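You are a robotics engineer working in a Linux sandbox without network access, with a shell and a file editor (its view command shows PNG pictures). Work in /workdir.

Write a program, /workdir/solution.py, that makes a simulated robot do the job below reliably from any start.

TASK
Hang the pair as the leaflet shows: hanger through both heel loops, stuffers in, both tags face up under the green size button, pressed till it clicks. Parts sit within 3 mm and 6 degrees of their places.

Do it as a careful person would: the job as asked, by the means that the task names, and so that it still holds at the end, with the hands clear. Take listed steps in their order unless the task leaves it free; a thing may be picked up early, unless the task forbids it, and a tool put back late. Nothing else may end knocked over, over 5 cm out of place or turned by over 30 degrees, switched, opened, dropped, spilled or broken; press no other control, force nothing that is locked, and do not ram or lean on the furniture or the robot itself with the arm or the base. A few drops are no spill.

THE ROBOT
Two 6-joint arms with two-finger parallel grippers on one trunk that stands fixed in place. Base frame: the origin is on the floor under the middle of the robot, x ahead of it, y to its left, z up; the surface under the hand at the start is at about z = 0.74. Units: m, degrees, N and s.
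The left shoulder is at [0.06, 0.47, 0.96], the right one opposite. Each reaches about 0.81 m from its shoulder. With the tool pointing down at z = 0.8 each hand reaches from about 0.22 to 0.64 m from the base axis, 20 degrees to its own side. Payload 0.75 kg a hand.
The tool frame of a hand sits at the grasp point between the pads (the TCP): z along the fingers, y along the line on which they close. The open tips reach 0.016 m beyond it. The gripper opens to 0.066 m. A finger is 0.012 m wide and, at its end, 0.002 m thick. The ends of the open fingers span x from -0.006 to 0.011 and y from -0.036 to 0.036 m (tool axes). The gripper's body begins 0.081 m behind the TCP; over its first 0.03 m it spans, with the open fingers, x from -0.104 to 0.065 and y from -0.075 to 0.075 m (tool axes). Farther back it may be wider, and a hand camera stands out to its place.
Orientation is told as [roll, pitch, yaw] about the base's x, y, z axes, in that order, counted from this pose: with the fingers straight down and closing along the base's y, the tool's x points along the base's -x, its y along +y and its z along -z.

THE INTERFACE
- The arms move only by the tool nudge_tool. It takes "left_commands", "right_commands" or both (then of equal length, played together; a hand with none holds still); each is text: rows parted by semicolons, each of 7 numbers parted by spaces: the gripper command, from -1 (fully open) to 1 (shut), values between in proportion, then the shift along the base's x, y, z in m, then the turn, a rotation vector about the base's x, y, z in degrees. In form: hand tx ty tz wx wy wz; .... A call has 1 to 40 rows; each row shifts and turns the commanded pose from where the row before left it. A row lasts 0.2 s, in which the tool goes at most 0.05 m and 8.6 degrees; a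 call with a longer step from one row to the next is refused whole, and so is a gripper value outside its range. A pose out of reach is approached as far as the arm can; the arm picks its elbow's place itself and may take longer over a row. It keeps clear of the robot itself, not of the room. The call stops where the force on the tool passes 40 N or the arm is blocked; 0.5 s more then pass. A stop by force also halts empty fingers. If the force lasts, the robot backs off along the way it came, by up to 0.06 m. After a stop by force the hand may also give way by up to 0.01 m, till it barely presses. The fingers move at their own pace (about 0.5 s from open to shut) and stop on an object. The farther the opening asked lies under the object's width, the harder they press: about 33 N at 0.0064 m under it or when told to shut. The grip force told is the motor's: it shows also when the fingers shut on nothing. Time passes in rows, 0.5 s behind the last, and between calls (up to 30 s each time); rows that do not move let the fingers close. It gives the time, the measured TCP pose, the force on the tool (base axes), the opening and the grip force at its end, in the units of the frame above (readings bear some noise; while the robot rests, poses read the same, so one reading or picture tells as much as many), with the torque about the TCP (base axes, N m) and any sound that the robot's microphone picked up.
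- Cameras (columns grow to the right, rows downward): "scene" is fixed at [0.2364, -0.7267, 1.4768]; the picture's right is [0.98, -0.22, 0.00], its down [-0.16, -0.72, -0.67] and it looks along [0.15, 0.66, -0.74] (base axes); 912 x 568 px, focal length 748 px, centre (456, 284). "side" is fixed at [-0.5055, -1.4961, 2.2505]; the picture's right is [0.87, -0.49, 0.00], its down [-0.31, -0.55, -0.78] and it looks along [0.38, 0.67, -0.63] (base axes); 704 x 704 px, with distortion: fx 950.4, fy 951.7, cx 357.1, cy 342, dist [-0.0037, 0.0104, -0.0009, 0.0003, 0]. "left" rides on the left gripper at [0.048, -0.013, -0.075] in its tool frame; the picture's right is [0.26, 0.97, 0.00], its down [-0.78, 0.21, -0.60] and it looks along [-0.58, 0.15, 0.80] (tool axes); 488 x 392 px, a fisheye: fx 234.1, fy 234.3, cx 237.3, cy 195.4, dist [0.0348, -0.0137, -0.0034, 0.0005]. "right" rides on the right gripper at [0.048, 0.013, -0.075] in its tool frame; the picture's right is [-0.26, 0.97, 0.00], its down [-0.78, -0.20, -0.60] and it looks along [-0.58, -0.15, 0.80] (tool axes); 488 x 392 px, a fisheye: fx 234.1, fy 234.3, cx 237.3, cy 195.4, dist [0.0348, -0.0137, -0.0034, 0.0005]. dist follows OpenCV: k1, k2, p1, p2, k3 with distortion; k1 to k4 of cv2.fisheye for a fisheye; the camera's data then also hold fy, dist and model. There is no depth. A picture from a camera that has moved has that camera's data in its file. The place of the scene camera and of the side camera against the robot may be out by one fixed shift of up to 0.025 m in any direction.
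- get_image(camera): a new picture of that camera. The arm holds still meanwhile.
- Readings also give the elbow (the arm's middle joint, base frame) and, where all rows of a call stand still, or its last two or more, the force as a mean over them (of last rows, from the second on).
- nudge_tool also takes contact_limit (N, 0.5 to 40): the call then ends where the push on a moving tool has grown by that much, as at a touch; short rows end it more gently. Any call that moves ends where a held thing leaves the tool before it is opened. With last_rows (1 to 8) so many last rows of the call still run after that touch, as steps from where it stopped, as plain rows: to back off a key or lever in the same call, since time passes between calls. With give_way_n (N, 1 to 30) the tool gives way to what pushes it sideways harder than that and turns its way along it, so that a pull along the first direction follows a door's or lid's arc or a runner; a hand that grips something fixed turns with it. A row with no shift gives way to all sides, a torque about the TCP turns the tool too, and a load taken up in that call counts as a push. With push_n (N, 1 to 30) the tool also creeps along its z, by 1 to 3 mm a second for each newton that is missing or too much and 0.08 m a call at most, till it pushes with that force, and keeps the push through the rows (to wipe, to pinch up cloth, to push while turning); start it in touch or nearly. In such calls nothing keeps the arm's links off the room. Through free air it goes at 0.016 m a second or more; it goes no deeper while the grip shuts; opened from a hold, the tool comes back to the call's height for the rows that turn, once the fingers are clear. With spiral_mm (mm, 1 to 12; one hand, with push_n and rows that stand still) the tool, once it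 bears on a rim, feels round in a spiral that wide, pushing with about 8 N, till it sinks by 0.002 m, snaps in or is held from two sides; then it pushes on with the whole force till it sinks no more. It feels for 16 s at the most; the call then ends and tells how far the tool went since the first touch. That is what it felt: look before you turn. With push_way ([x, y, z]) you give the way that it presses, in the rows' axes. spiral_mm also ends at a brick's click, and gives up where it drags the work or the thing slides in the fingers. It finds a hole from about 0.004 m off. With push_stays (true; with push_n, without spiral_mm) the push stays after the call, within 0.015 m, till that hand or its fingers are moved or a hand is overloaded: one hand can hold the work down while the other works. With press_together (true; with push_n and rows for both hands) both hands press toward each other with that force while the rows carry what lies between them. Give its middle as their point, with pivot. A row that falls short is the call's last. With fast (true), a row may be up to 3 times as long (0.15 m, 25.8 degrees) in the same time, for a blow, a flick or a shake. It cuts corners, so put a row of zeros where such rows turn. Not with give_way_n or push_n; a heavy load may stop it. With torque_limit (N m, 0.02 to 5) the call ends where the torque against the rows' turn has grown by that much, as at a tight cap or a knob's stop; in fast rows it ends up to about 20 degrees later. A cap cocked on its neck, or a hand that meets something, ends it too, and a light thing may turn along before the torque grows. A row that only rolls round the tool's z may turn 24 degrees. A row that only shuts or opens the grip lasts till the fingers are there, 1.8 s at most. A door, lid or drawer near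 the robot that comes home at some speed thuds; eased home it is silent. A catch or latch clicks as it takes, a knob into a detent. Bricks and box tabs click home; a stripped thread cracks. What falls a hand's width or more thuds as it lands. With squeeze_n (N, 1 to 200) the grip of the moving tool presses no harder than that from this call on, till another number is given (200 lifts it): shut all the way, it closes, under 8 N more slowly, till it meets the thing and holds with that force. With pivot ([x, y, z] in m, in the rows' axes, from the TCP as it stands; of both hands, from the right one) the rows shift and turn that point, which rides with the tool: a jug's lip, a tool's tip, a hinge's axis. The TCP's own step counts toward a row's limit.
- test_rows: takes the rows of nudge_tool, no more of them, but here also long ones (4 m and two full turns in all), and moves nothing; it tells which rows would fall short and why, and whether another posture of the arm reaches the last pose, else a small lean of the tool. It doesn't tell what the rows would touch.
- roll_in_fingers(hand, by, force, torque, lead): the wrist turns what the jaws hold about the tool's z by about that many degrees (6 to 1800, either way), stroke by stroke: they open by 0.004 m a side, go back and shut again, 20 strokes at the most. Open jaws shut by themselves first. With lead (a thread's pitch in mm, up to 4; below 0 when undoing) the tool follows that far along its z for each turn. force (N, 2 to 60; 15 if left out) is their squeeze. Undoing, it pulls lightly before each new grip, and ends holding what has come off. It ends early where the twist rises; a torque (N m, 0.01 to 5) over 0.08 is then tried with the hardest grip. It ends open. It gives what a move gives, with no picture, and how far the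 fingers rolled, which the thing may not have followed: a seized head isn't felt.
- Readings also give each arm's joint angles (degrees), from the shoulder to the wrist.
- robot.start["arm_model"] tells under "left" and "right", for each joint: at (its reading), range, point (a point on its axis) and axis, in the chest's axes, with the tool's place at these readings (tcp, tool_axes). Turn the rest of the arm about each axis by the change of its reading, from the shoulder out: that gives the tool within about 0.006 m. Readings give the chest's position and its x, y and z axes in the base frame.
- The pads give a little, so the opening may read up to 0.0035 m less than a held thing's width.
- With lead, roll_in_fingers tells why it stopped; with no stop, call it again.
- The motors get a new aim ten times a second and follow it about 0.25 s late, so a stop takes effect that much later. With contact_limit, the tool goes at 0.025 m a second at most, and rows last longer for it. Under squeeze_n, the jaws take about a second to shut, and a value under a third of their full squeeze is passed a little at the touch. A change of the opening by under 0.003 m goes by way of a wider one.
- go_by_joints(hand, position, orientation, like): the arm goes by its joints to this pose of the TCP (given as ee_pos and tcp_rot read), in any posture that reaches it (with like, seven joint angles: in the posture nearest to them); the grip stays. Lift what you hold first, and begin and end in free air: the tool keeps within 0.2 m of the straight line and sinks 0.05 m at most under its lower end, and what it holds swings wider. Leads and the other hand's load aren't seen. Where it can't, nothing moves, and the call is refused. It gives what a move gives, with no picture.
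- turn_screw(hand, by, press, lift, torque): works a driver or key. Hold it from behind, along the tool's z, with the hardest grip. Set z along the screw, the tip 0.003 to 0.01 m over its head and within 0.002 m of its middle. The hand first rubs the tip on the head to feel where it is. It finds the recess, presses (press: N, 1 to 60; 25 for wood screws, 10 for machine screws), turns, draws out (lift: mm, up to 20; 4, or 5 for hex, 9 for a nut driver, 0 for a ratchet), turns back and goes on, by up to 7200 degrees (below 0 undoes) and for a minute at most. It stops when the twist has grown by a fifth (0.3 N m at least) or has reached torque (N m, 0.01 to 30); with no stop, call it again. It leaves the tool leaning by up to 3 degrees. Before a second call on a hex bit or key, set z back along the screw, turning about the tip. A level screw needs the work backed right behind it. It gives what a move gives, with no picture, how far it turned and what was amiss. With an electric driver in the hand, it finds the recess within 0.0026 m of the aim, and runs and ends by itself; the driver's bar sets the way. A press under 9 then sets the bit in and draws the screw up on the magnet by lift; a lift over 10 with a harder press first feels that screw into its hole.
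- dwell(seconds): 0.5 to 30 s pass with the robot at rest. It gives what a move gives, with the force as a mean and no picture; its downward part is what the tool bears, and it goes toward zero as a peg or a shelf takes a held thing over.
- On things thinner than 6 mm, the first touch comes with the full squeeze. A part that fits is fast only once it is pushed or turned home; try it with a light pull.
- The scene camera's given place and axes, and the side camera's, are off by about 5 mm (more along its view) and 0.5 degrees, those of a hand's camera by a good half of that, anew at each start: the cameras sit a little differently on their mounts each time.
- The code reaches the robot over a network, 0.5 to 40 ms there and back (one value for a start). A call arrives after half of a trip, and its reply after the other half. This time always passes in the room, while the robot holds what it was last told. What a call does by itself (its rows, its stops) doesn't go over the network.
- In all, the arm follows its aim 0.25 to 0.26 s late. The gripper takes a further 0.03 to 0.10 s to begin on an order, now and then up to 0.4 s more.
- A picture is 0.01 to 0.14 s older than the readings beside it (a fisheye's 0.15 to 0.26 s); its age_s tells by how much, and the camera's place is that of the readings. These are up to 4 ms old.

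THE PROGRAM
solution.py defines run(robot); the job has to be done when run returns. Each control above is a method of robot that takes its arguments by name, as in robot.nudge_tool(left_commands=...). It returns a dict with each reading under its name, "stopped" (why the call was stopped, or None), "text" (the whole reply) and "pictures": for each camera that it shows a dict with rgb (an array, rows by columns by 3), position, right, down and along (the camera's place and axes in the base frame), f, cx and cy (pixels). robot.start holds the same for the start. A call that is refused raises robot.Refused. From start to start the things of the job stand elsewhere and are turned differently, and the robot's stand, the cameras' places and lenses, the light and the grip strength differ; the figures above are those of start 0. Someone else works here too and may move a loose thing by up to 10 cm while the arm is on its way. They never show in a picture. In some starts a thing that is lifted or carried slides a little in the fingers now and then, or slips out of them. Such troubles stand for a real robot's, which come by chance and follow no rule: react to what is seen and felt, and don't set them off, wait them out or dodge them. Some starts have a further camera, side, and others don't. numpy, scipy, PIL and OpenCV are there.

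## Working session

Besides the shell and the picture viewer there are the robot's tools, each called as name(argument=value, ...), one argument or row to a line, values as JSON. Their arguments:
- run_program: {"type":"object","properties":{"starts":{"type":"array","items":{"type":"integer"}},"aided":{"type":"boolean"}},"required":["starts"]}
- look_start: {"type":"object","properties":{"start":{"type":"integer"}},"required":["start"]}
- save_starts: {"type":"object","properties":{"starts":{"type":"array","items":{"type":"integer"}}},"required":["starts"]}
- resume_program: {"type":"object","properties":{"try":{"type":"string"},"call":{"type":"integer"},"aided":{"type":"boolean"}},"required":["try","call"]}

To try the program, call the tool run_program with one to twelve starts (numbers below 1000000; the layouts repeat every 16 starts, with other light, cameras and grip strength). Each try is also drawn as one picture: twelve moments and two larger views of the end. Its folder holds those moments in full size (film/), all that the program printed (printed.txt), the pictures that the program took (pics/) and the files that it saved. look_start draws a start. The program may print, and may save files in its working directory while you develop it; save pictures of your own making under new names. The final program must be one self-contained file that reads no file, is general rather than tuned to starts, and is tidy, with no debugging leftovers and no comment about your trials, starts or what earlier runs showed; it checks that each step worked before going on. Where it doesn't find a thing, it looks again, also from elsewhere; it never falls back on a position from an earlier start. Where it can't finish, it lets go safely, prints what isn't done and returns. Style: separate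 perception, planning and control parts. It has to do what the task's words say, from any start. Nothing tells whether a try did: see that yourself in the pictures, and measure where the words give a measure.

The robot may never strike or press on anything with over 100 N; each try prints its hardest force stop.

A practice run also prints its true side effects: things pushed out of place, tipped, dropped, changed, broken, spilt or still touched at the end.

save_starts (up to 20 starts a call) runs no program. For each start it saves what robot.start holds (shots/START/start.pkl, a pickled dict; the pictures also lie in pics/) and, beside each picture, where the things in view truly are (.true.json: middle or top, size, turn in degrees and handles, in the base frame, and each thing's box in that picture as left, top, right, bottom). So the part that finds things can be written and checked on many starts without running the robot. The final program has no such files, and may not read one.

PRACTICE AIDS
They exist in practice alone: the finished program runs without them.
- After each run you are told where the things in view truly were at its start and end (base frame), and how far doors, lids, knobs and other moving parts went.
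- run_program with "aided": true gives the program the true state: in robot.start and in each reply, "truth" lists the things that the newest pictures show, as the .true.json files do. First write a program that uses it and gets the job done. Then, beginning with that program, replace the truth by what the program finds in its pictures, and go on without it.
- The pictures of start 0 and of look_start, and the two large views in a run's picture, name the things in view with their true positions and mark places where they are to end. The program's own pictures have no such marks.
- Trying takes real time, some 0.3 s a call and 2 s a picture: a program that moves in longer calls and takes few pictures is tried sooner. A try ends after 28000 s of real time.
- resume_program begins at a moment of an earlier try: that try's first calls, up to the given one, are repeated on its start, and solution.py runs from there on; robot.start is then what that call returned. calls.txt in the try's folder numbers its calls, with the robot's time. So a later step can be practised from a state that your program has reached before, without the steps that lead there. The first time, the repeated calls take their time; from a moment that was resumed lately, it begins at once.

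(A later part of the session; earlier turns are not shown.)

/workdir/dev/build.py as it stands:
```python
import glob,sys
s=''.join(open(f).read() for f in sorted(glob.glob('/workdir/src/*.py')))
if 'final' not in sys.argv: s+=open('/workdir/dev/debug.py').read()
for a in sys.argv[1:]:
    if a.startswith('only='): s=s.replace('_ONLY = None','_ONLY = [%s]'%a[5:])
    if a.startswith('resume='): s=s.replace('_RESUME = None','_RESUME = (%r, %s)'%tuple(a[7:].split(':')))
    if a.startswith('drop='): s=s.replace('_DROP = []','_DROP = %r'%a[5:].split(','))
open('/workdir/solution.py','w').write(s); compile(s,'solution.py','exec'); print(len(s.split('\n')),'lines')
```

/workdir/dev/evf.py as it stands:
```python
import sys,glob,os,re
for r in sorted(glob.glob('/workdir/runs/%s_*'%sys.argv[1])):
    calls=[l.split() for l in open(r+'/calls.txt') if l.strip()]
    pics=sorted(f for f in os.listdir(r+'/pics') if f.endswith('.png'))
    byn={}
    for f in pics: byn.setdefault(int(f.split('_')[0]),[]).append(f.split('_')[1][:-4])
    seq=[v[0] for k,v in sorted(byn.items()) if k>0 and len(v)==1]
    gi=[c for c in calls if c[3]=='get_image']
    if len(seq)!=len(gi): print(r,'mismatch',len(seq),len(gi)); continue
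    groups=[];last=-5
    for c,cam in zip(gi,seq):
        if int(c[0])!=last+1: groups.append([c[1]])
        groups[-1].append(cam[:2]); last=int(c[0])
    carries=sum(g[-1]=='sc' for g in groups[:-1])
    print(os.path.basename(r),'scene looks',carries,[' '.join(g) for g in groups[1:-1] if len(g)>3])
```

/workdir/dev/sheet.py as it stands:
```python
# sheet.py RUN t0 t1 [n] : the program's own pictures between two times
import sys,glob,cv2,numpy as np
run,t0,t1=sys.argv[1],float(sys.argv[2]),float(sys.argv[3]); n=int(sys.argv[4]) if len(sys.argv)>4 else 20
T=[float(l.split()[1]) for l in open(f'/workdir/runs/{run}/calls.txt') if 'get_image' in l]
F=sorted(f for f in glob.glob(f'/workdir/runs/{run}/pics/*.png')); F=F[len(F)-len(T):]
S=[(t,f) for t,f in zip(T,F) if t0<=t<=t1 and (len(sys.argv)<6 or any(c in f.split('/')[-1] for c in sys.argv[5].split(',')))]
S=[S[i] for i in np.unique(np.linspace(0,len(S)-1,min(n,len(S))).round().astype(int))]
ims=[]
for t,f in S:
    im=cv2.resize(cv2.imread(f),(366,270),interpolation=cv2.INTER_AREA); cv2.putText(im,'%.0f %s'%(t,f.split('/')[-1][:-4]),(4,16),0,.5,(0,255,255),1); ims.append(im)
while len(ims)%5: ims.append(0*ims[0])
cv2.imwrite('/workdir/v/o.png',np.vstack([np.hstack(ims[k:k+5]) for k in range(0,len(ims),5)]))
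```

View /workdir/v/o.png

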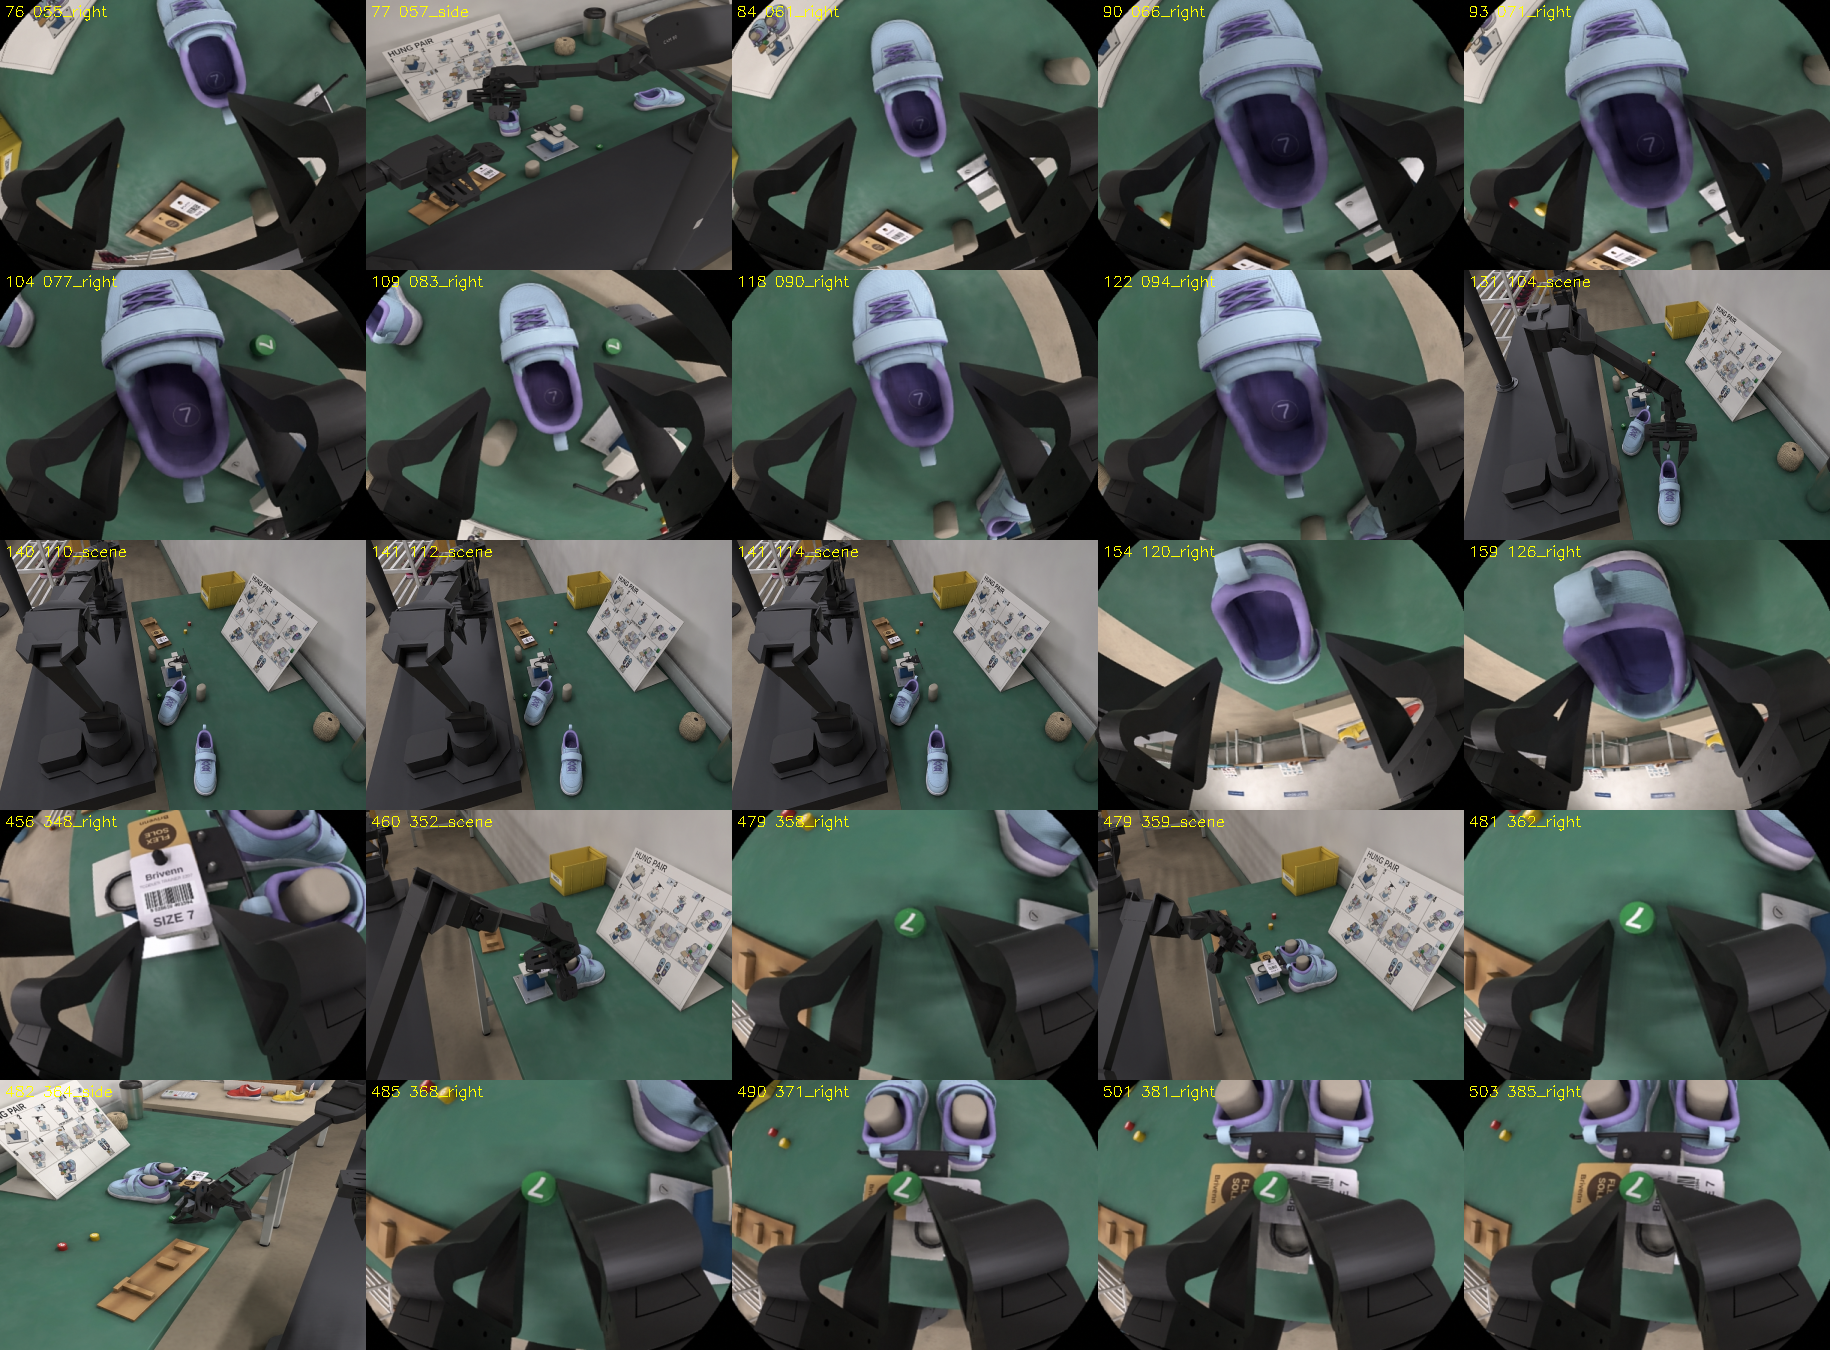

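run_program(
  starts=[1095,1096,1097,1098,1099,1100,1101,1102,1103,1104,1105,1106],
)

```text
start 1095: the program ran to its end; ended at 446 s after 289 calls; force stops 0; side effects: none; picture: runs/046_start1095/film.png
truly, at the start (base frame, m): studded hanger middle [0.309, 0.47, 0.771], turned -101.0 degrees; kraft tag middle [0.299, 0.37, 0.763], turned -101.0 degrees; barcode tag middle [0.287, 0.306, 0.763], turned -101.0 degrees; light blue trainer middle [0.504, -0.214, 0.782], turned -97.0 degrees; pulp stuffer middle [0.31, -0.057, 0.772], turned 23.0 degrees; light blue trainer middle [0.517, -0.04, 0.782], turned -153.0 degrees; pulp stuffer middle [0.381, -0.311, 0.772], turned -45.0 degrees; green size button middle [0.306, 0.149, 0.748], turned 10.0 degrees; yellow size button middle [0.47, 0.32, 0.748], turned -90.0 degrees; red size button middle [0.51, 0.38, 0.748], turned -90.0 degrees; shoe strap middle [0.521, -0.049, 0.802], turned to -0.0 degrees (shut 0.0, open 110.0); tag rest middle [0.306, 0.404, 0.751], turned -101.0 degrees; shoe strap middle [0.513, -0.215, 0.802], turned to -0.0 degrees (shut 0.0, open 110.0)
truly, at the end (base frame, m): studded hanger middle [0.356, 0.05, 0.819], turned -90.0 degrees; kraft tag middle [0.353, 0.07, 0.815], turned 180.0 degrees; barcode tag middle [0.355, 0.031, 0.816], turned 1.0 degrees; light blue trainer middle [0.482, 0.095, 0.782], turned -90.0 degrees; pulp stuffer middle [0.447, 0.096, 0.795], turned 91.0 degrees; light blue trainer middle [0.481, 0.006, 0.782], turned -91.0 degrees; pulp stuffer middle [0.447, 0.006, 0.795], turned -91.0 degrees; green size button middle [0.354, 0.05, 0.825], turned 54.0 degrees; tag rest middle [0.306, 0.404, 0.751], turned -101.0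 degrees
truly, parts that move: shoe strap turns from 0 (shut) to 110 (open) degrees: -0 at the start, -0 to -0 on the way, -0 at the end; shoe strap turns from 0 (shut) to 110 (open) degrees: -0 at the start, -0 to -0 on the way, -0 at the end; shoe strap turns from 0 (shut) to 110 (open) degrees: -0 at the start, -0 to -0 on the way, -0 at the end; shoe strap turns from 0 (shut) to 110 (open) degrees: -0 at the start, -0 to -0 on the way, -0 at the end; shoe strap turns from 0 (shut) to 110 (open) degrees: -0 at the start, -0 to -0 on the way, -0 at the end; shoe strap turns from 0 (shut) to 110 (open) degrees: -0 at the start, -0 to -0 on the way, -0 at the end; shoe strap turns from 0 (shut) to 110 (open) degrees: -0 at the start, -0 to -0 on the way, -0 at the end; shoe strap turns from 0 (shut) to 110 (open) degrees: -0 at the start, -0 to -0 on the way, -0 at the end
The pair is hung.

start 1096: the program ran to its end; ended at 377 s after 267 calls; force stops 0; side effects: none; picture: runs/046_start1096/film.png
truly, at the start (base frame, m): studded hanger middle [0.33, 0.369, 0.771], turned -88.0 degrees; kraft tag middle [0.342, 0.27, 0.763], turned -88.0 degrees; barcode tag middle [0.344, 0.205, 0.763], turned -88.0 degrees; light blue trainer middle [0.527, -0.42, 0.782], turned -2.0 degrees; pulp stuffer middle [0.44, -0.185, 0.772], turned -142.0 degrees; light blue trainer middle [0.267, -0.192, 0.782], turned -150.0 degrees; pulp stuffer middle [0.447, -0.394, 0.772], turned 60.0 degrees; green size button middle [0.306, 0.126, 0.748], turned -69.0 degrees; shoe strap middle [0.272, -0.2, 0.802], turned to -0.0 degrees (shut 0.0, open 110.0); yellow size button middle [0.42, 0.22, 0.748], turned -90.0 degrees; tag rest middle [0.341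, 0.305, 0.751], turned -88.0 degrees; red size button middle [0.46, 0.28, 0.748], turned -90.0 degrees
truly, at the end (base frame, m): studded hanger middle [0.305, -0.049, 0.819], turned -91.0 degrees; kraft tag middle [0.303, -0.03, 0.815], turned -180.0 degrees; barcode tag middle [0.304, -0.07, 0.816], turned 1.0 degrees; light blue trainer middle [0.432, -0.007, 0.782], turned -90.0 degrees; pulp stuffer middle [0.397, -0.094, 0.795], turned -91.0 degrees; light blue trainer middle [0.432, -0.093, 0.782], turned -90.0 degrees; pulp stuffer middle [0.398, -0.005, 0.795], turned 91.0 degrees; green size button middle [0.304, -0.049, 0.825], turned -26.0 degrees; tag rest middle [0.341, 0.305, 0.751], turned -88.0 degrees; yellow size button middle [0.42, 0.22, 0.748], turned -90.0 degrees; shoe strap middle [0.442, -0.093, 0.802], turned to -0.0 degrees (shut 0.0, open 110.0)
truly, parts that move: shoe strap turns from 0 (shut) to 110 (open) degrees: -0 at the start, -0 to -0 on the way, -0 at the end; shoe strap turns from 0 (shut) to 110 (open) degrees: -0 at the start, -0 to -0 on the way, -0 at the end; shoe strap turns from 0 (shut) to 110 (open) degrees: -0 at the start, -0 to -0 on the way, -0 at the end; shoe strap turns from 0 (shut) to 110 (open) degrees: -0 at the start, -0 to -0 on the way, -0 at the end; shoe strap turns from 0 (shut) to 110 (open) degrees: -0 at the start, -0 to -0 on the way, -0 at the end; shoe strap turns from 0 (shut) to 110 (open) degrees: -0 at the start, -0 to -0 on the way, -0 at the end; shoe strap turns from 0 (shut) to 110 (open) degrees: -0 at the start, -0 to -0 on the way, -0 at the end; shoe strap turns from 0 (shut) to 110 (open) degrees: -0 at the start, -0 to -0 on the way, -0 at the end
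The pair is hung.

start 1097: the program ran to its end; ended at 460 s after 317 calls; force stops 0; side effects: none; picture: runs/046_start1097/film.png
truly, at the start (base frame, m): studded hanger middle [0.375, 0.263, 0.771], turned -92.0 degrees; kraft tag middle [0.38, 0.163, 0.763], turned -92.0 degrees; barcode tag middle [0.378, 0.098, 0.763], turned -92.0 degrees; light blue trainer middle [0.609, -0.344, 0.782], turned -124.0 degrees; pulp stuffer middle [0.394, 0.027, 0.772], turned -70.0 degrees; light blue trainer middle [0.529, -0.091, 0.782], turned -14.0 degrees; pulp stuffer middle [0.549, -0.48, 0.772], turned -27.0 degrees; green size button middle [0.422, -0.159, 0.748], turned -59.0 degrees; tag rest middle [0.382, 0.198, 0.751], turned -92.0 degrees; yellow size button middle [0.52, 0.22, 0.748], turned -90.0 degrees; shoe strap middle [0.532, -0.082, 0.802], turned to -0.0 degrees (shut 0.0, open 110.0); red size button middle [0.56, 0.28, 0.748], turned -90.0 degrees
truly, at the end (base frame, m): studded hanger middle [0.406, -0.049, 0.819], turned -91.0 degrees; kraft tag middle [0.405, -0.029, 0.815], turned 180.0 degrees; barcode tag middle [0.405, -0.07, 0.816], turned 0.0 degrees; light blue trainer middle [0.531, -0.008, 0.782], turned -90.0 degrees; pulp stuffer middle [0.498, -0.095, 0.795], turned -90.0 degrees; light blue trainer middle [0.532, -0.094, 0.782], turned -89.0 degrees; pulp stuffer middle [0.497, -0.006, 0.795], turned -89.0 degrees; green size button middle [0.404, -0.049, 0.825], turned -57.0 degrees; tag rest middle [0.382, 0.198, 0.751], turned -92.0 degrees
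truly, parts that move: shoe strap turns from 0 (shut) to 110 (open) degrees: -0 at the start, -0 to -0 on the way, -0 at the end; shoe strap turns from 0 (shut) to 110 (open) degrees: -0 at the start, -0 to -0 on the way, -0 at the end; shoe strap turns from 0 (shut) to 110 (open) degrees: -0 at the start, -0 to -0 on the way, -0 at the end; shoe strap turns from 0 (shut) to 110 (open) degrees: -0 at the start, -0 to -0 on the way, -0 at the end; shoe strap turns from 0 (shut) to 110 (open) degrees: -0 at the start, -0 to -0 on the way, -0 at the end; shoe strap turns from 0 (shut) to 110 (open) degrees: -0 at the start, -0 to -0 on the way, -0 at the end; shoe strap turns from 0 (shut) to 110 (open) degrees: -0 at the start, -0 to -0 on the way, -0 at the end; shoe strap turns from 0 (shut) to 110 (open) degrees: -0 at the start, -0 to -0 on the way, -0 at the end
The pair is hung.

start 1098: the program ran to its end; ended at 471 s after 348 calls; force stops 0; side effects: none; picture: runs/046_start1098/film.png
truly, at the start (base frame, m): studded hanger middle [0.352, 0.333, 0.771], turned -86.0 degrees; kraft tag middle [0.369, 0.234, 0.763], turned -86.0 degrees; barcode tag middle [0.374, 0.169, 0.763], turned -86.0 degrees; light blue trainer middle [0.52, -0.419, 0.782], turned -41.0 degrees; pulp stuffer middle [0.341, -0.311, 0.772], turned -10.0 degrees; light blue trainer middle [0.521, -0.207, 0.782], turned -157.0 degrees; pulp stuffer middle [0.31, -0.196, 0.772], turned -107.0 degrees; green size button middle [0.395, 0.076, 0.748], turned 32.0 degrees; shoe strap middle [0.524, -0.216, 0.802], turned to -0.0 degrees (shut 0.0, open 110.0); shoe strap middle [0.526, -0.412, 0.802], turned to -0.0 degrees (shut 0.0, open 110.0); tag rest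 middle [0.366, 0.269, 0.751], turned -86.0 degrees; yellow size button middle [0.52, 0.22, 0.748], turned -90.0 degrees; red size button middle [0.56, 0.28, 0.748], turned -90.0 degrees; leaflet middle [0.747, -0.045, 0.873], turned -99.0 degrees
truly, at the end (base frame, m): studded hanger middle [0.406, -0.051, 0.819], turned -89.0 degrees; kraft tag middle [0.405, -0.032, 0.815], turned -180.0 degrees; barcode tag middle [0.405, -0.072, 0.816], turned 1.0 degrees; light blue trainer middle [0.532, -0.008, 0.782], turned -89.0 degrees; pulp stuffer middle [0.497, -0.095, 0.795], turned -91.0 degrees; light blue trainer middle [0.532, -0.093, 0.782], turned -89.0 degrees; pulp stuffer middle [0.498, -0.007, 0.795], turned -86.0 degrees; green size button middle [0.404, -0.051, 0.825], turned -17.0 degrees; tag rest middle [0.366, 0.269, 0.751], turned -86.0 degrees
truly, parts that move: shoe strap turns from 0 (shut) to 110 (open) degrees: -0 at the start, -0 to -0 on the way, -0 at the end; shoe strap turns from 0 (shut) to 110 (open) degrees: -0 at the start, -0 to -0 on the way, -0 at the end; shoe strap turns from 0 (shut) to 110 (open) degrees: -0 at the start, -0 to -0 on the way, -0 at the end; shoe strap turns from 0 (shut) to 110 (open) degrees: -0 at the start, -0 to -0 on the way, -0 at the end; shoe strap turns from 0 (shut) to 110 (open) degrees: -0 at the start, -0 to -0 on the way, -0 at the end; shoe strap turns from 0 (shut) to 110 (open) degrees: -0 at the start, -0 to -0 on the way, -0 at the end; shoe strap turns from 0 (shut) to 110 (open) degrees: -0 at the start, -0 to -0 on the way, -0 at the end; shoe strap turns from 0 (shut) to 110 (open) degrees: -0 at the start, -0 to -0 on the way, -0 at the end
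The pair is hung.

start 1099: the program ran to its end; ended at 486 s after 343 calls; force stops 0; side effects: none; picture: runs/046_start1099/film.png
truly, at the start (base frame, m): studded hanger middle [0.363, 0.286, 0.771], turned -87.0 degrees; kraft tag middle [0.378, 0.187, 0.763], turned -87.0 degrees; barcode tag middle [0.382, 0.122, 0.763], turned -87.0 degrees; light blue trainer middle [0.476, -0.396, 0.782], turned -151.0 degrees; pulp stuffer middle [0.316, -0.022, 0.772], turned 121.0 degrees; light blue trainer middle [0.559, -0.127, 0.782], turned 41.0 degrees; pulp stuffer middle [0.408, -0.228, 0.772], turned 25.0 degrees; green size button middle [0.428, -0.107, 0.748], turned -78.0 degrees; shoe strap middle [0.553, -0.12, 0.802], turned to -0.0 degrees (shut 0.0, open 110.0); tag rest middle [0.376, 0.222, 0.751], turned -87.0 degrees; yellow size button middle [0.47, 0.17, 0.748], turned -90.0 degrees; shoe strap middle [0.481, -0.404, 0.802], turned to -0.0 degrees (shut 0.0, open 110.0); red size button middle [0.51, 0.23, 0.748], turned -90.0 degrees
truly, at the end (base frame, m): studded hanger middle [0.356, -0.1, 0.819], turned -90.0 degrees; kraft tag middle [0.355, -0.08, 0.815], turned 178.0 degrees; barcode tag middle [0.355, -0.12, 0.816], turned 1.0 degrees; light blue trainer middle [0.481, -0.057, 0.782], turned -89.0 degrees; pulp stuffer middle [0.447, -0.142, 0.795], turned 90.0 degrees; light blue trainer middle [0.482, -0.144, 0.782], turned -90.0 degrees; pulp stuffer middle [0.448, -0.056, 0.795], turned 91.0 degrees; green size button middle [0.355, -0.1, 0.825], turned -96.0 degrees; tag rest middle [0.376, 0.222, 0.751], turned -87.0 degrees
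truly, parts that move: shoe strap turns from 0 (shut) to 110 (open) degrees: -0 at the start, -0 to -0 on the way, -0 at the end; shoe strap turns from 0 (shut) to 110 (open) degrees: -0 at the start, -0 to -0 on the way, -0 at the end; shoe strap turns from 0 (shut) to 110 (open) degrees: -0 at the start, -0 to -0 on the way, -0 at the end; shoe strap turns from 0 (shut) to 110 (open) degrees: -0 at the start, -0 to -0 on the way, -0 at the end; shoe strap turns from 0 (shut) to 110 (open) degrees: -0 at the start, -0 to -0 on the way, -0 at the end; shoe strap turns from 0 (shut) to 110 (open) degrees: -0 at the start, -0 to -0 on the way, -0 at the end; shoe strap turns from 0 (shut) to 110 (open) degrees: -0 at the start, -0 to -0 on the way, -0 at the end; shoe strap turns from 0 (shut) to 110 (open) degrees: -0 at the start, -0 to -0 on the way, -0 at the end
The pair is hung.

start 1100: the program ran to its end; ended at 495 s after 340 calls; force stops 0; side effects: none; picture: runs/046_start1100/film.png
truly, at the start (base frame, m): studded hanger middle [0.37, 0.199, 0.771], turned -93.0 degrees; kraft tag middle [0.373, 0.098, 0.763], turned -93.0 degrees; barcode tag middle [0.369, 0.033, 0.763], turned -93.0 degrees; light blue trainer middle [0.463, -0.571, 0.782], turned -91.0 degrees; pulp stuffer middle [0.319, -0.16, 0.772], turned -74.0 degrees; light blue trainer middle [0.411, -0.328, 0.782], turned -71.0 degrees; pulp stuffer middle [0.577, -0.193, 0.772], turned 158.0 degrees; green size button middle [0.397, -0.057, 0.748], turned 164.0 degrees; tag rest middle [0.375, 0.133, 0.751], turned -93.0 degrees; yellow size button middle [0.52, 0.07, 0.748], turned -90.0 degrees; red size button middle [0.56, 0.13, 0.748], turned -90.0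 degrees; shoe strap middle [0.42, -0.325, 0.802], turned to -0.0 degrees (shut 0.0, open 110.0)
truly, at the end (base frame, m): studded hanger middle [0.406, -0.2, 0.819], turned -90.0 degrees; kraft tag middle [0.405, -0.181, 0.815], turned 179.0 degrees; barcode tag middle [0.405, -0.221, 0.816], turned 1.0 degrees; light blue trainer middle [0.532, -0.158, 0.782], turned -89.0 degrees; pulp stuffer middle [0.498, -0.156, 0.795], turned -90.0 degrees; light blue trainer middle [0.531, -0.242, 0.782], turned -90.0 degrees; pulp stuffer middle [0.497, -0.243, 0.795], turned 89.0 degrees; green size button middle [0.404, -0.2, 0.825], turned -165.0 degrees; tag rest middle [0.375, 0.133, 0.751], turned -93.0 degrees
truly, parts that move: shoe strap turns from 0 (shut) to 110 (open) degrees: -0 at the start, -0 to -0 on the way, -0 at the end; shoe strap turns from 0 (shut) to 110 (open) degrees: -0 at the start, -0 to -0 on the way, -0 at the end; shoe strap turns from 0 (shut) to 110 (open) degrees: -0 at the start, -0 to -0 on the way, -0 at the end; shoe strap turns from 0 (shut) to 110 (open) degrees: -0 at the start, -0 to -0 on the way, -0 at the end; shoe strap turns from 0 (shut) to 110 (open) degrees: -0 at the start, -0 to -0 on the way, -0 at the end; shoe strap turns from 0 (shut) to 110 (open) degrees: -0 at the start, -0 to -0 on the way, -0 at the end; shoe strap turns from 0 (shut) to 110 (open) degrees: -0 at the start, -0 to -0 on the way, -0 at the end; shoe strap turns from 0 (shut) to 110 (open) degrees: -0 at the start, -0 to -0 on the way, -0 at the end
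The pair is hung.

start 1101: the program ran to its end; ended at 557 s after 384 calls; force stops 0; side effects: none; picture: runs/046_start1101/film.png
truly, at the start (base frame, m): studded hanger middle [0.4, 0.249, 0.771], turned -109.0 degrees; kraft tag middle [0.376, 0.151, 0.763], turned -109.0 degrees; barcode tag middle [0.354, 0.09, 0.763], turned -109.0 degrees; light blue trainer middle [0.543, -0.084, 0.782], turned 20.0 degrees; pulp stuffer middle [0.594, -0.326, 0.772], turned 7.0 degrees; light blue trainer middle [0.397, -0.308, 0.782], turned -93.0 degrees; pulp stuffer middle [0.386, -0.472, 0.772], turned -180.0 degrees; green size button middle [0.601, 0.277, 0.748], turned 95.0 degrees; shoe strap middle [0.406, -0.309, 0.802], turned to -0.0 degrees (shut 0.0, open 110.0); tag rest middle [0.387, 0.185, 0.751], turned -109.0 degrees; shoe strap middle [0.539, -0.075, 0.802], turned to -0.0 degrees (shut 0.0, open 110.0); yellow size button middle [0.52, 0.17, 0.748], turned -90.0 degrees; red size button middle [0.56, 0.23, 0.748], turned -90.0 degrees
truly, at the end (base frame, m): studded hanger middle [0.406, -0.101, 0.819], turned -89.0 degrees; kraft tag middle [0.404, -0.082, 0.815], turned -180.0 degrees; barcode tag middle [0.406, -0.121, 0.816], turned 3.0 degrees; light blue trainer middle [0.532, -0.057, 0.782], turned -90.0 degrees; pulp stuffer middle [0.497, -0.141, 0.795], turned 89.0 degrees; light blue trainer middle [0.532, -0.143, 0.782], turned -90.0 degrees; pulp stuffer middle [0.498, -0.056, 0.795], turned 91.0 degrees; green size button middle [0.404, -0.101, 0.825], turned 99.0 degrees; tag rest middle [0.387, 0.185, 0.751], turned -109.0 degrees
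truly, parts that move: shoe strap turns from 0 (shut) to 110 (open) degrees: -0 at the start, -0 to -0 on the way, -0 at the end; shoe strap turns from 0 (shut) to 110 (open) degrees: -0 at the start, -0 to -0 on the way, -0 at the end; shoe strap turns from 0 (shut) to 110 (open) degrees: -0 at the start, -0 to -0 on the way, -0 at the end; shoe strap turns from 0 (shut) to 110 (open) degrees: -0 at the start, -0 to -0 on the way, -0 at the end; shoe strap turns from 0 (shut) to 110 (open) degrees: -0 at the start, -0 to -0 on the way, -0 at the end; shoe strap turns from 0 (shut) to 110 (open) degrees: -0 at the start, -0 to -0 on the way, -0 at the end; shoe strap turns from 0 (shut) to 110 (open) degrees: -0 at the start, -0 to -0 on the way, -0 at the end; shoe strap turns from 0 (shut) to 110 (open) degrees: -0 at the start, -0 to -0 on the way, -0 at the end
The pair is hung.

start 1102: the program ran to its end; ended at 461 s after 317 calls; force stops 0; side effects: none; picture: runs/046_start1102/film.png
truly, at the start (base frame, m): studded hanger middle [0.354, 0.127, 0.771], turned -95.0 degrees; kraft tag middle [0.354, 0.027, 0.763], turned -95.0 degrees; barcode tag middle [0.348, -0.038, 0.763], turned -95.0 degrees; light blue trainer middle [0.555, -0.525, 0.782], turned -75.0 degrees; pulp stuffer middle [0.544, -0.038, 0.772], turned 25.0 degrees; light blue trainer middle [0.495, -0.404, 0.782], turned 88.0 degrees; pulp stuffer middle [0.358, -0.34, 0.772], turned -49.0 degrees; green size button middle [0.479, -0.12, 0.748], turned -49.0 degrees; shoe strap middle [0.485, -0.404, 0.802], turned to -0.0 degrees (shut 0.0, open 110.0); tag rest middle [0.357, 0.062, 0.751], turned -95.0 degrees; yellow size button middle [0.52, 0.12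, 0.748], turned -90.0 degrees; shoe strap middle [0.564, -0.523, 0.802], turned to -0.0 degrees (shut 0.0, open 110.0); red size button middle [0.56, 0.18, 0.748], turned -90.0 degrees
truly, at the end (base frame, m): studded hanger middle [0.406, -0.15, 0.819], turned -90.0 degrees; kraft tag middle [0.404, -0.13, 0.815], turned 179.0 degrees; barcode tag middle [0.405, -0.17, 0.816], turned 0.0 degrees; light blue trainer middle [0.533, -0.107, 0.782], turned -90.0 degrees; pulp stuffer middle [0.495, -0.195, 0.795], turned -90.0 degrees; light blue trainer middle [0.531, -0.194, 0.782], turned -89.0 degrees; pulp stuffer middle [0.498, -0.106, 0.795], turned -90.0 degrees; green size button middle [0.404, -0.15, 0.825], turned -52.0 degrees; tag rest middle [0.357, 0.062, 0.751], turned -95.0 degrees
truly, parts that move: shoe strap turns from 0 (shut) to 110 (open) degrees: -0 at the start, -0 to -0 on the way, -0 at the end; shoe strap turns from 0 (shut) to 110 (open) degrees: -0 at the start, -0 to -0 on the way, -0 at the end; shoe strap turns from 0 (shut) to 110 (open) degrees: -0 at the start, -0 to -0 on the way, -0 at the end; shoe strap turns from 0 (shut) to 110 (open) degrees: -0 at the start, -0 to -0 on the way, -0 at the end; shoe strap turns from 0 (shut) to 110 (open) degrees: -0 at the start, -0 to -0 on the way, -0 at the end; shoe strap turns from 0 (shut) to 110 (open) degrees: -0 at the start, -0 to -0 on the way, -0 at the end; shoe strap turns from 0 (shut) to 110 (open) degrees: -0 at the start, -0 to -0 on the way, -0 at the end; shoe strap turns from 0 (shut) to 110 (open) degrees: -0 at the start, -0 to -0 on the way, -0 at the end
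The pair is hung.

start 1103: the program ran to its end; ended at 538 s after 374 calls; force stops 0; side effects: none; picture: runs/046_start1103/film.png
truly, at the start (base frame, m): studded hanger middle [0.425, 0.331, 0.771], turned -101.0 degrees; kraft tag middle [0.414, 0.231, 0.763], turned -101.0 degrees; barcode tag middle [0.401, 0.167, 0.763], turned -101.0 degrees; light blue trainer middle [0.47, -0.47, 0.782], turned -109.0 degrees; pulp stuffer middle [0.446, -0.225, 0.772], turned 59.0 degrees; light blue trainer middle [0.57, -0.257, 0.782], turned -169.0 degrees; pulp stuffer middle [0.42, -0.155, 0.772], turned -62.0 degrees; green size button middle [0.519, -0.037, 0.748], turned -175.0 degrees; tag rest middle [0.421, 0.265, 0.751], turned -101.0 degrees; shoe strap middle [0.571, -0.266, 0.802], turned to -0.0 degrees (shut 0.0, open 110.0); yellow size button middle [0.57, 0.22, 0.748], turned -90.0 degrees; red size button middle [0.61, 0.28, 0.748], turned -90.0 degrees; shoe strap middle [0.479, -0.473, 0.802], turned to -0.0 degrees (shut 0.0, open 110.0)
truly, at the end (base frame, m): studded hanger middle [0.455, -0.05, 0.819], turned -90.0 degrees; kraft tag middle [0.455, -0.029, 0.815], turned 178.0 degrees; barcode tag middle [0.454, -0.069, 0.816], turned 0.0 degrees; light blue trainer middle [0.582, -0.007, 0.782], turned -91.0 degrees; pulp stuffer middle [0.549, -0.008, 0.795], turned -89.0 degrees; light blue trainer middle [0.582, -0.093, 0.782], turned -89.0 degrees; pulp stuffer middle [0.548, -0.094, 0.795], turned -88.0 degrees; green size button middle [0.454, -0.05, 0.825], turned -174.0 degrees; tag rest middle [0.421, 0.265, 0.751], turned -101.0 degrees
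truly, parts that move: shoe strap turns from 0 (shut) to 110 (open) degrees: -0 at the start, -0 to -0 on the way, -0 at the end; shoe strap turns from 0 (shut) to 110 (open) degrees: -0 at the start, -0 to -0 on the way, -0 at the end; shoe strap turns from 0 (shut) to 110 (open) degrees: -0 at the start, -0 to -0 on the way, -0 at the end; shoe strap turns from 0 (shut) to 110 (open) degrees: -0 at the start, -0 to -0 on the way, -0 at the end; shoe strap turns from 0 (shut) to 110 (open) degrees: -0 at the start, -0 to -0 on the way, -0 at the end; shoe strap turns from 0 (shut) to 110 (open) degrees: -0 at the start, -0 to -0 on the way, -0 at the end; shoe strap turns from 0 (shut) to 110 (open) degrees: -0 at the start, -0 to -0 on the way, -0 at the end; shoe strap turns from 0 (shut) to 110 (open) degrees: -0 at the start, -0 to -0 on the way, -0 at the end
The pair is hung.

start 1104: the program ran to its end; ended at 457 s after 316 calls; force stops 0; side effects: none; picture: runs/046_start1104/film.png
truly, at the start (base frame, m): studded hanger middle [0.297, 0.316, 0.771], turned -97.0 degrees; kraft tag middle [0.294, 0.216, 0.763], turned -97.0 degrees; barcode tag middle [0.285, 0.152, 0.763], turned -97.0 degrees; light blue trainer middle [0.358, -0.362, 0.782], turned 13.0 degrees; pulp stuffer middle [0.355, -0.174, 0.772], turned 108.0 degrees; light blue trainer middle [0.47, 0.087, 0.782], turned 1.0 degrees; pulp stuffer middle [0.251, -0.248, 0.772], turned -116.0 degrees; green size button middle [0.201, 0.334, 0.748], turned -103.0 degrees; shoe strap middle [0.356, -0.353, 0.802], turned to -0.0 degrees (shut 0.0, open 110.0); shoe strap middle [0.47, 0.096, 0.802], turned to -0.0 degrees (shut 0.0, open 110.0); tag rest middle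 [0.298, 0.251, 0.751], turned -97.0 degrees; yellow size button middle [0.42, 0.22, 0.748], turned -90.0 degrees; leaflet middle [0.714, -0.053, 0.873], turned -82.0 degrees; red size button middle [0.46, 0.28, 0.748], turned -90.0 degrees
truly, at the end (base frame, m): studded hanger middle [0.306, -0.05, 0.819], turned -89.0 degrees; kraft tag middle [0.304, -0.03, 0.815], turned -179.0 degrees; barcode tag middle [0.304, -0.07, 0.816], turned 1.0 degrees; light blue trainer middle [0.432, -0.008, 0.782], turned -90.0 degrees; pulp stuffer middle [0.398, -0.006, 0.795], turned 88.0 degrees; light blue trainer middle [0.432, -0.094, 0.782], turned -90.0 degrees; pulp stuffer middle [0.397, -0.095, 0.795], turned -90.0 degrees; green size button middle [0.304, -0.05, 0.825], turned 16.0 degrees; tag rest middle [0.298, 0.251, 0.751], turned -97.0 degrees; shoe strap middle [0.441, -0.094, 0.802], turned to -0.0 degrees (shut 0.0, open 110.0); yellow size button middle [0.42, 0.22, 0.748], turned -90.0 degrees
truly, parts that move: shoe strap turns from 0 (shut) to 110 (open) degrees: -0 at the start, -0 to -0 on the way, -0 at the end; shoe strap turns from 0 (shut) to 110 (open) degrees: -0 at the start, -0 to -0 on the way, -0 at the end; shoe strap turns from 0 (shut) to 110 (open) degrees: -0 at the start, -0 to -0 on the way, -0 at the end; shoe strap turns from 0 (shut) to 110 (open) degrees: -0 at the start, -0 to -0 on the way, -0 at the end; shoe strap turns from 0 (shut) to 110 (open) degrees: -0 at the start, -0 to -0 on the way, -0 at the end; shoe strap turns from 0 (shut) to 110 (open) degrees: -0 at the start, -0 to -0 on the way, -0 at the end; shoe strap turns from 0 (shut) to 110 (open) degrees: -0 at the start, -0 to -0 on the way, -0 at the end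; shoe strap turns from 0 (shut) to 110 (open) degrees: -0 at the start, -0 to -0 on the way, -0 at the end
The pair is hung.

start 1105: the program ran to its end; ended at 416 s after 292 calls; force stops 0; side effects: none; picture: runs/046_start1105/film.png
truly, at the start (base frame, m): studded hanger middle [0.352, 0.294, 0.771], turned -81.0 degrees; kraft tag middle [0.377, 0.196, 0.763], turned -81.0 degrees; barcode tag middle [0.388, 0.132, 0.763], turned -81.0 degrees; light blue trainer middle [0.434, -0.474, 0.782], turned -94.0 degrees; pulp stuffer middle [0.261, -0.169, 0.772], turned 27.0 degrees; light blue trainer middle [0.401, -0.258, 0.782], turned -164.0 degrees; pulp stuffer middle [0.601, -0.306, 0.772], turned 46.0 degrees; green size button middle [0.263, 0.268, 0.748], turned 163.0 degrees; tag rest middle [0.372, 0.231, 0.751], turned -81.0 degrees; shoe strap middle [0.403, -0.268, 0.802], turned to -0.0 degrees (shut 0.0, open 110.0); yellow size button middle [0.47, 0.22, 0.748], turned -90.0 degrees; red size button middle [0.51, 0.28, 0.748], turned -90.0 degrees
truly, at the end (base frame, m): studded hanger middle [0.356, -0.052, 0.819], turned -88.0 degrees; kraft tag middle [0.353, -0.031, 0.815], turned -178.0 degrees; barcode tag middle [0.354, -0.071, 0.816], turned 1.0 degrees; light blue trainer middle [0.483, -0.007, 0.782], turned -89.0 degrees; pulp stuffer middle [0.448, -0.006, 0.795], turned -88.0 degrees; light blue trainer middle [0.481, -0.093, 0.782], turned -89.0 degrees; pulp stuffer middle [0.446, -0.091, 0.795], turned 89.0 degrees; green size button middle [0.354, -0.052, 0.825], turned -117.0 degrees; tag rest middle [0.372, 0.231, 0.751], turned -81.0 degrees
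truly, parts that move: shoe strap turns from 0 (shut) to 110 (open) degrees: -0 at the start, -0 to -0 on the way, -0 at the end; shoe strap turns from 0 (shut) to 110 (open) degrees: -0 at the start, -0 to -0 on the way, -0 at the end; shoe strap turns from 0 (shut) to 110 (open) degrees: -0 at the start, -0 to -0 on the way, -0 at the end; shoe strap turns from 0 (shut) to 110 (open) degrees: -0 at the start, -0 to -0 on the way, -0 at the end; shoe strap turns from 0 (shut) to 110 (open) degrees: -0 at the start, -0 to -0 on the way, -0 at the end; shoe strap turns from 0 (shut) to 110 (open) degrees: -0 at the start, -0 to -0 on the way, -0 at the end; shoe strap turns from 0 (shut) to 110 (open) degrees: -0 at the start, -0 to -0 on the way, -0 at the end; shoe strap turns from 0 (shut) to 110 (open) degrees: -0 at the start, -0 to -0 on the way, -0 at the end
The pair is hung.

start 1106: the program ran to its end; ended at 591 s after 414 calls; force stops 1, the hardest at 40 N; side effects: none; picture: runs/046_start1106/film.png
truly, at the start (base frame, m): studded hanger middle [0.434, 0.305, 0.771], turned -97.0 degrees; kraft tag middle [0.43, 0.204, 0.763], turned -97.0 degrees; barcode tag middle [0.422, 0.14, 0.763], turned -97.0 degrees; light blue trainer middle [0.657, -0.428, 0.782], turned 103.0 degrees; pulp stuffer middle [0.429, 0.046, 0.772], turned 36.0 degrees; light blue trainer middle [0.566, -0.257, 0.782], turned -44.0 degrees; pulp stuffer middle [0.424, -0.307, 0.772], turned 38.0 degrees; green size button middle [0.499, 0.033, 0.748], turned 81.0 degrees; tag rest middle [0.435, 0.239, 0.751], turned -97.0 degrees; yellow size button middle [0.62, 0.17, 0.748], turned -90.0 degrees; red size button middle [0.66, 0.23, 0.748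], turned -90.0 degrees; shoe strap middle [0.573, -0.25, 0.802], turned to -0.0 degrees (shut 0.0, open 110.0)
truly, at the end (base frame, m): studded hanger middle [0.506, -0.1, 0.819], turned -90.0 degrees; kraft tag middle [0.504, -0.08, 0.815], turned -180.0 degrees; barcode tag middle [0.504, -0.12, 0.816], turned 0.0 degrees; light blue trainer middle [0.633, -0.056, 0.782], turned -90.0 degrees; pulp stuffer middle [0.599, -0.144, 0.795], turned -90.0 degrees; light blue trainer middle [0.632, -0.143, 0.782], turned -90.0 degrees; pulp stuffer middle [0.598, -0.055, 0.795], turned 92.0 degrees; green size button middle [0.504, -0.1, 0.825], turned 80.0 degrees; tag rest middle [0.435, 0.239, 0.751], turned -97.0 degrees
truly, parts that move: shoe strap turns from 0 (shut) to 110 (open) degrees: -0 at the start, -0 to -0 on the way, -0 at the end; shoe strap turns from 0 (shut) to 110 (open) degrees: -0 at the start, -0 to -0 on the way, -0 at the end; shoe strap turns from 0 (shut) to 110 (open) degrees: -0 at the start, -0 to -0 on the way, -0 at the end; shoe strap turns from 0 (shut) to 110 (open) degrees: -0 at the start, -0 to -0 on the way, -0 at the end; shoe strap turns from 0 (shut) to 110 (open) degrees: -0 at the start, -0 to -0 on the way, -0 at the end; shoe strap turns from 0 (shut) to 110 (open) degrees: -0 at the start, -0 to -0 on the way, -0 at the end; shoe strap turns from 0 (shut) to 110 (open) degrees: -0 at the start, -0 to -0 on the way, -0 at the end; shoe strap turns from 0 (shut) to 110 (open) degrees: -0 at the start, -0 to -0 on the way, -0 at the end
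The pair is hung.
```

```bash
cd /workdir; python dev/evf.py 046; python dev/sheet.py 046_start1106 20 591 25 left,right
```

```text
046_start1095 scene looks 9 []
046_start1096 scene looks 9 []
046_start1097 scene looks 11 ['113.8 ri sc si']
046_start1098 scene looks 10 []
046_start1099 scene looks 11 []
046_start1100 scene looks 12 ['128.3 ri sc si']
046_start1101 scene looks 12 ['85.1 ri sc si']
046_start1102 scene looks 10 []
046_start1103 scene looks 11 []
046_start1104 scene looks 10 []
046_start1105 scene looks 8 []
046_start1106 scene looks 13 ['72.5 ri sc si']
```

View /workdir/v/o.png

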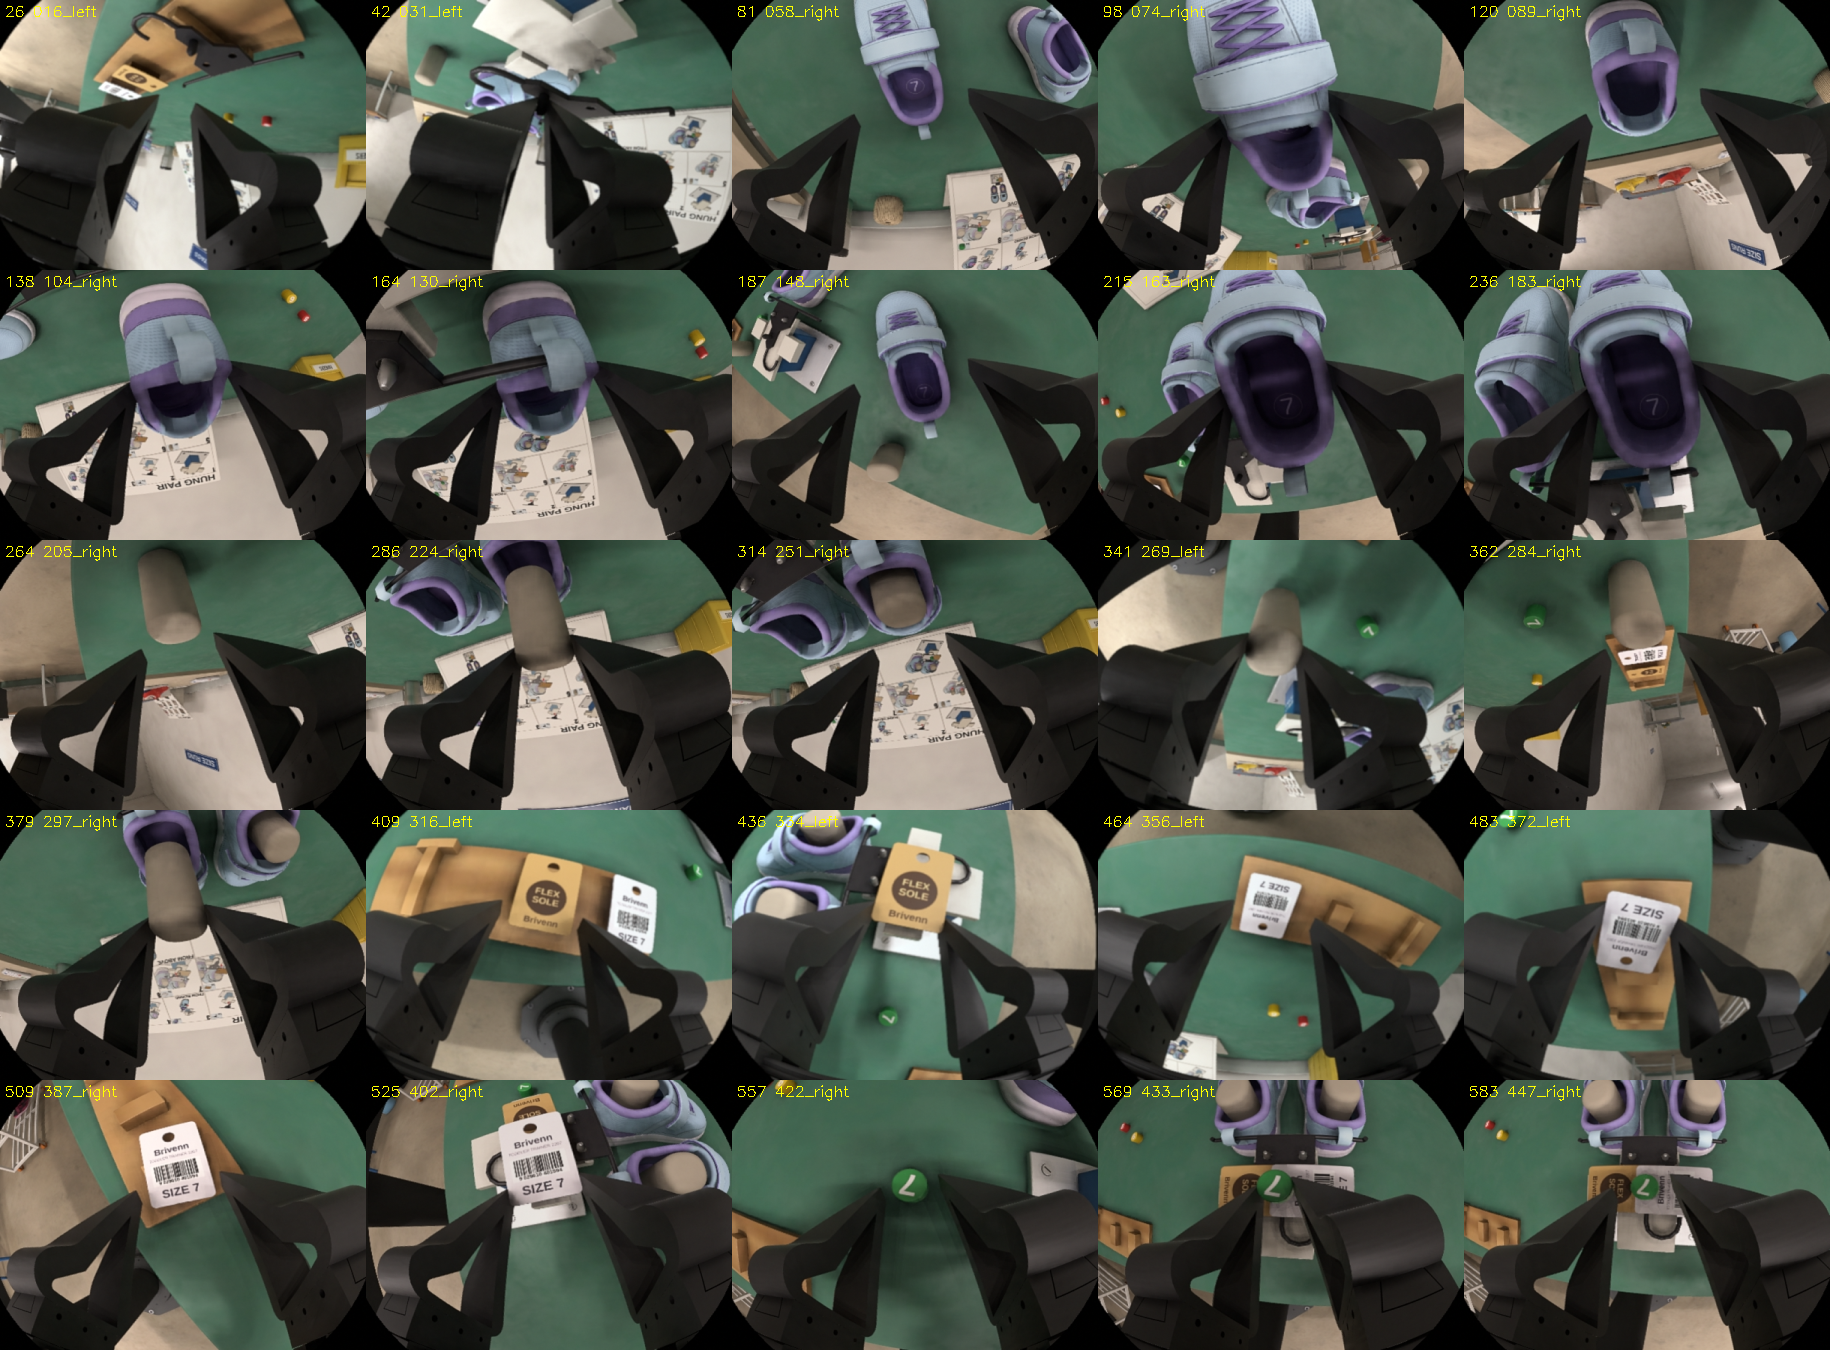

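```bash
cd /workdir; python dev/build.py
```

```text
3079 lines
```

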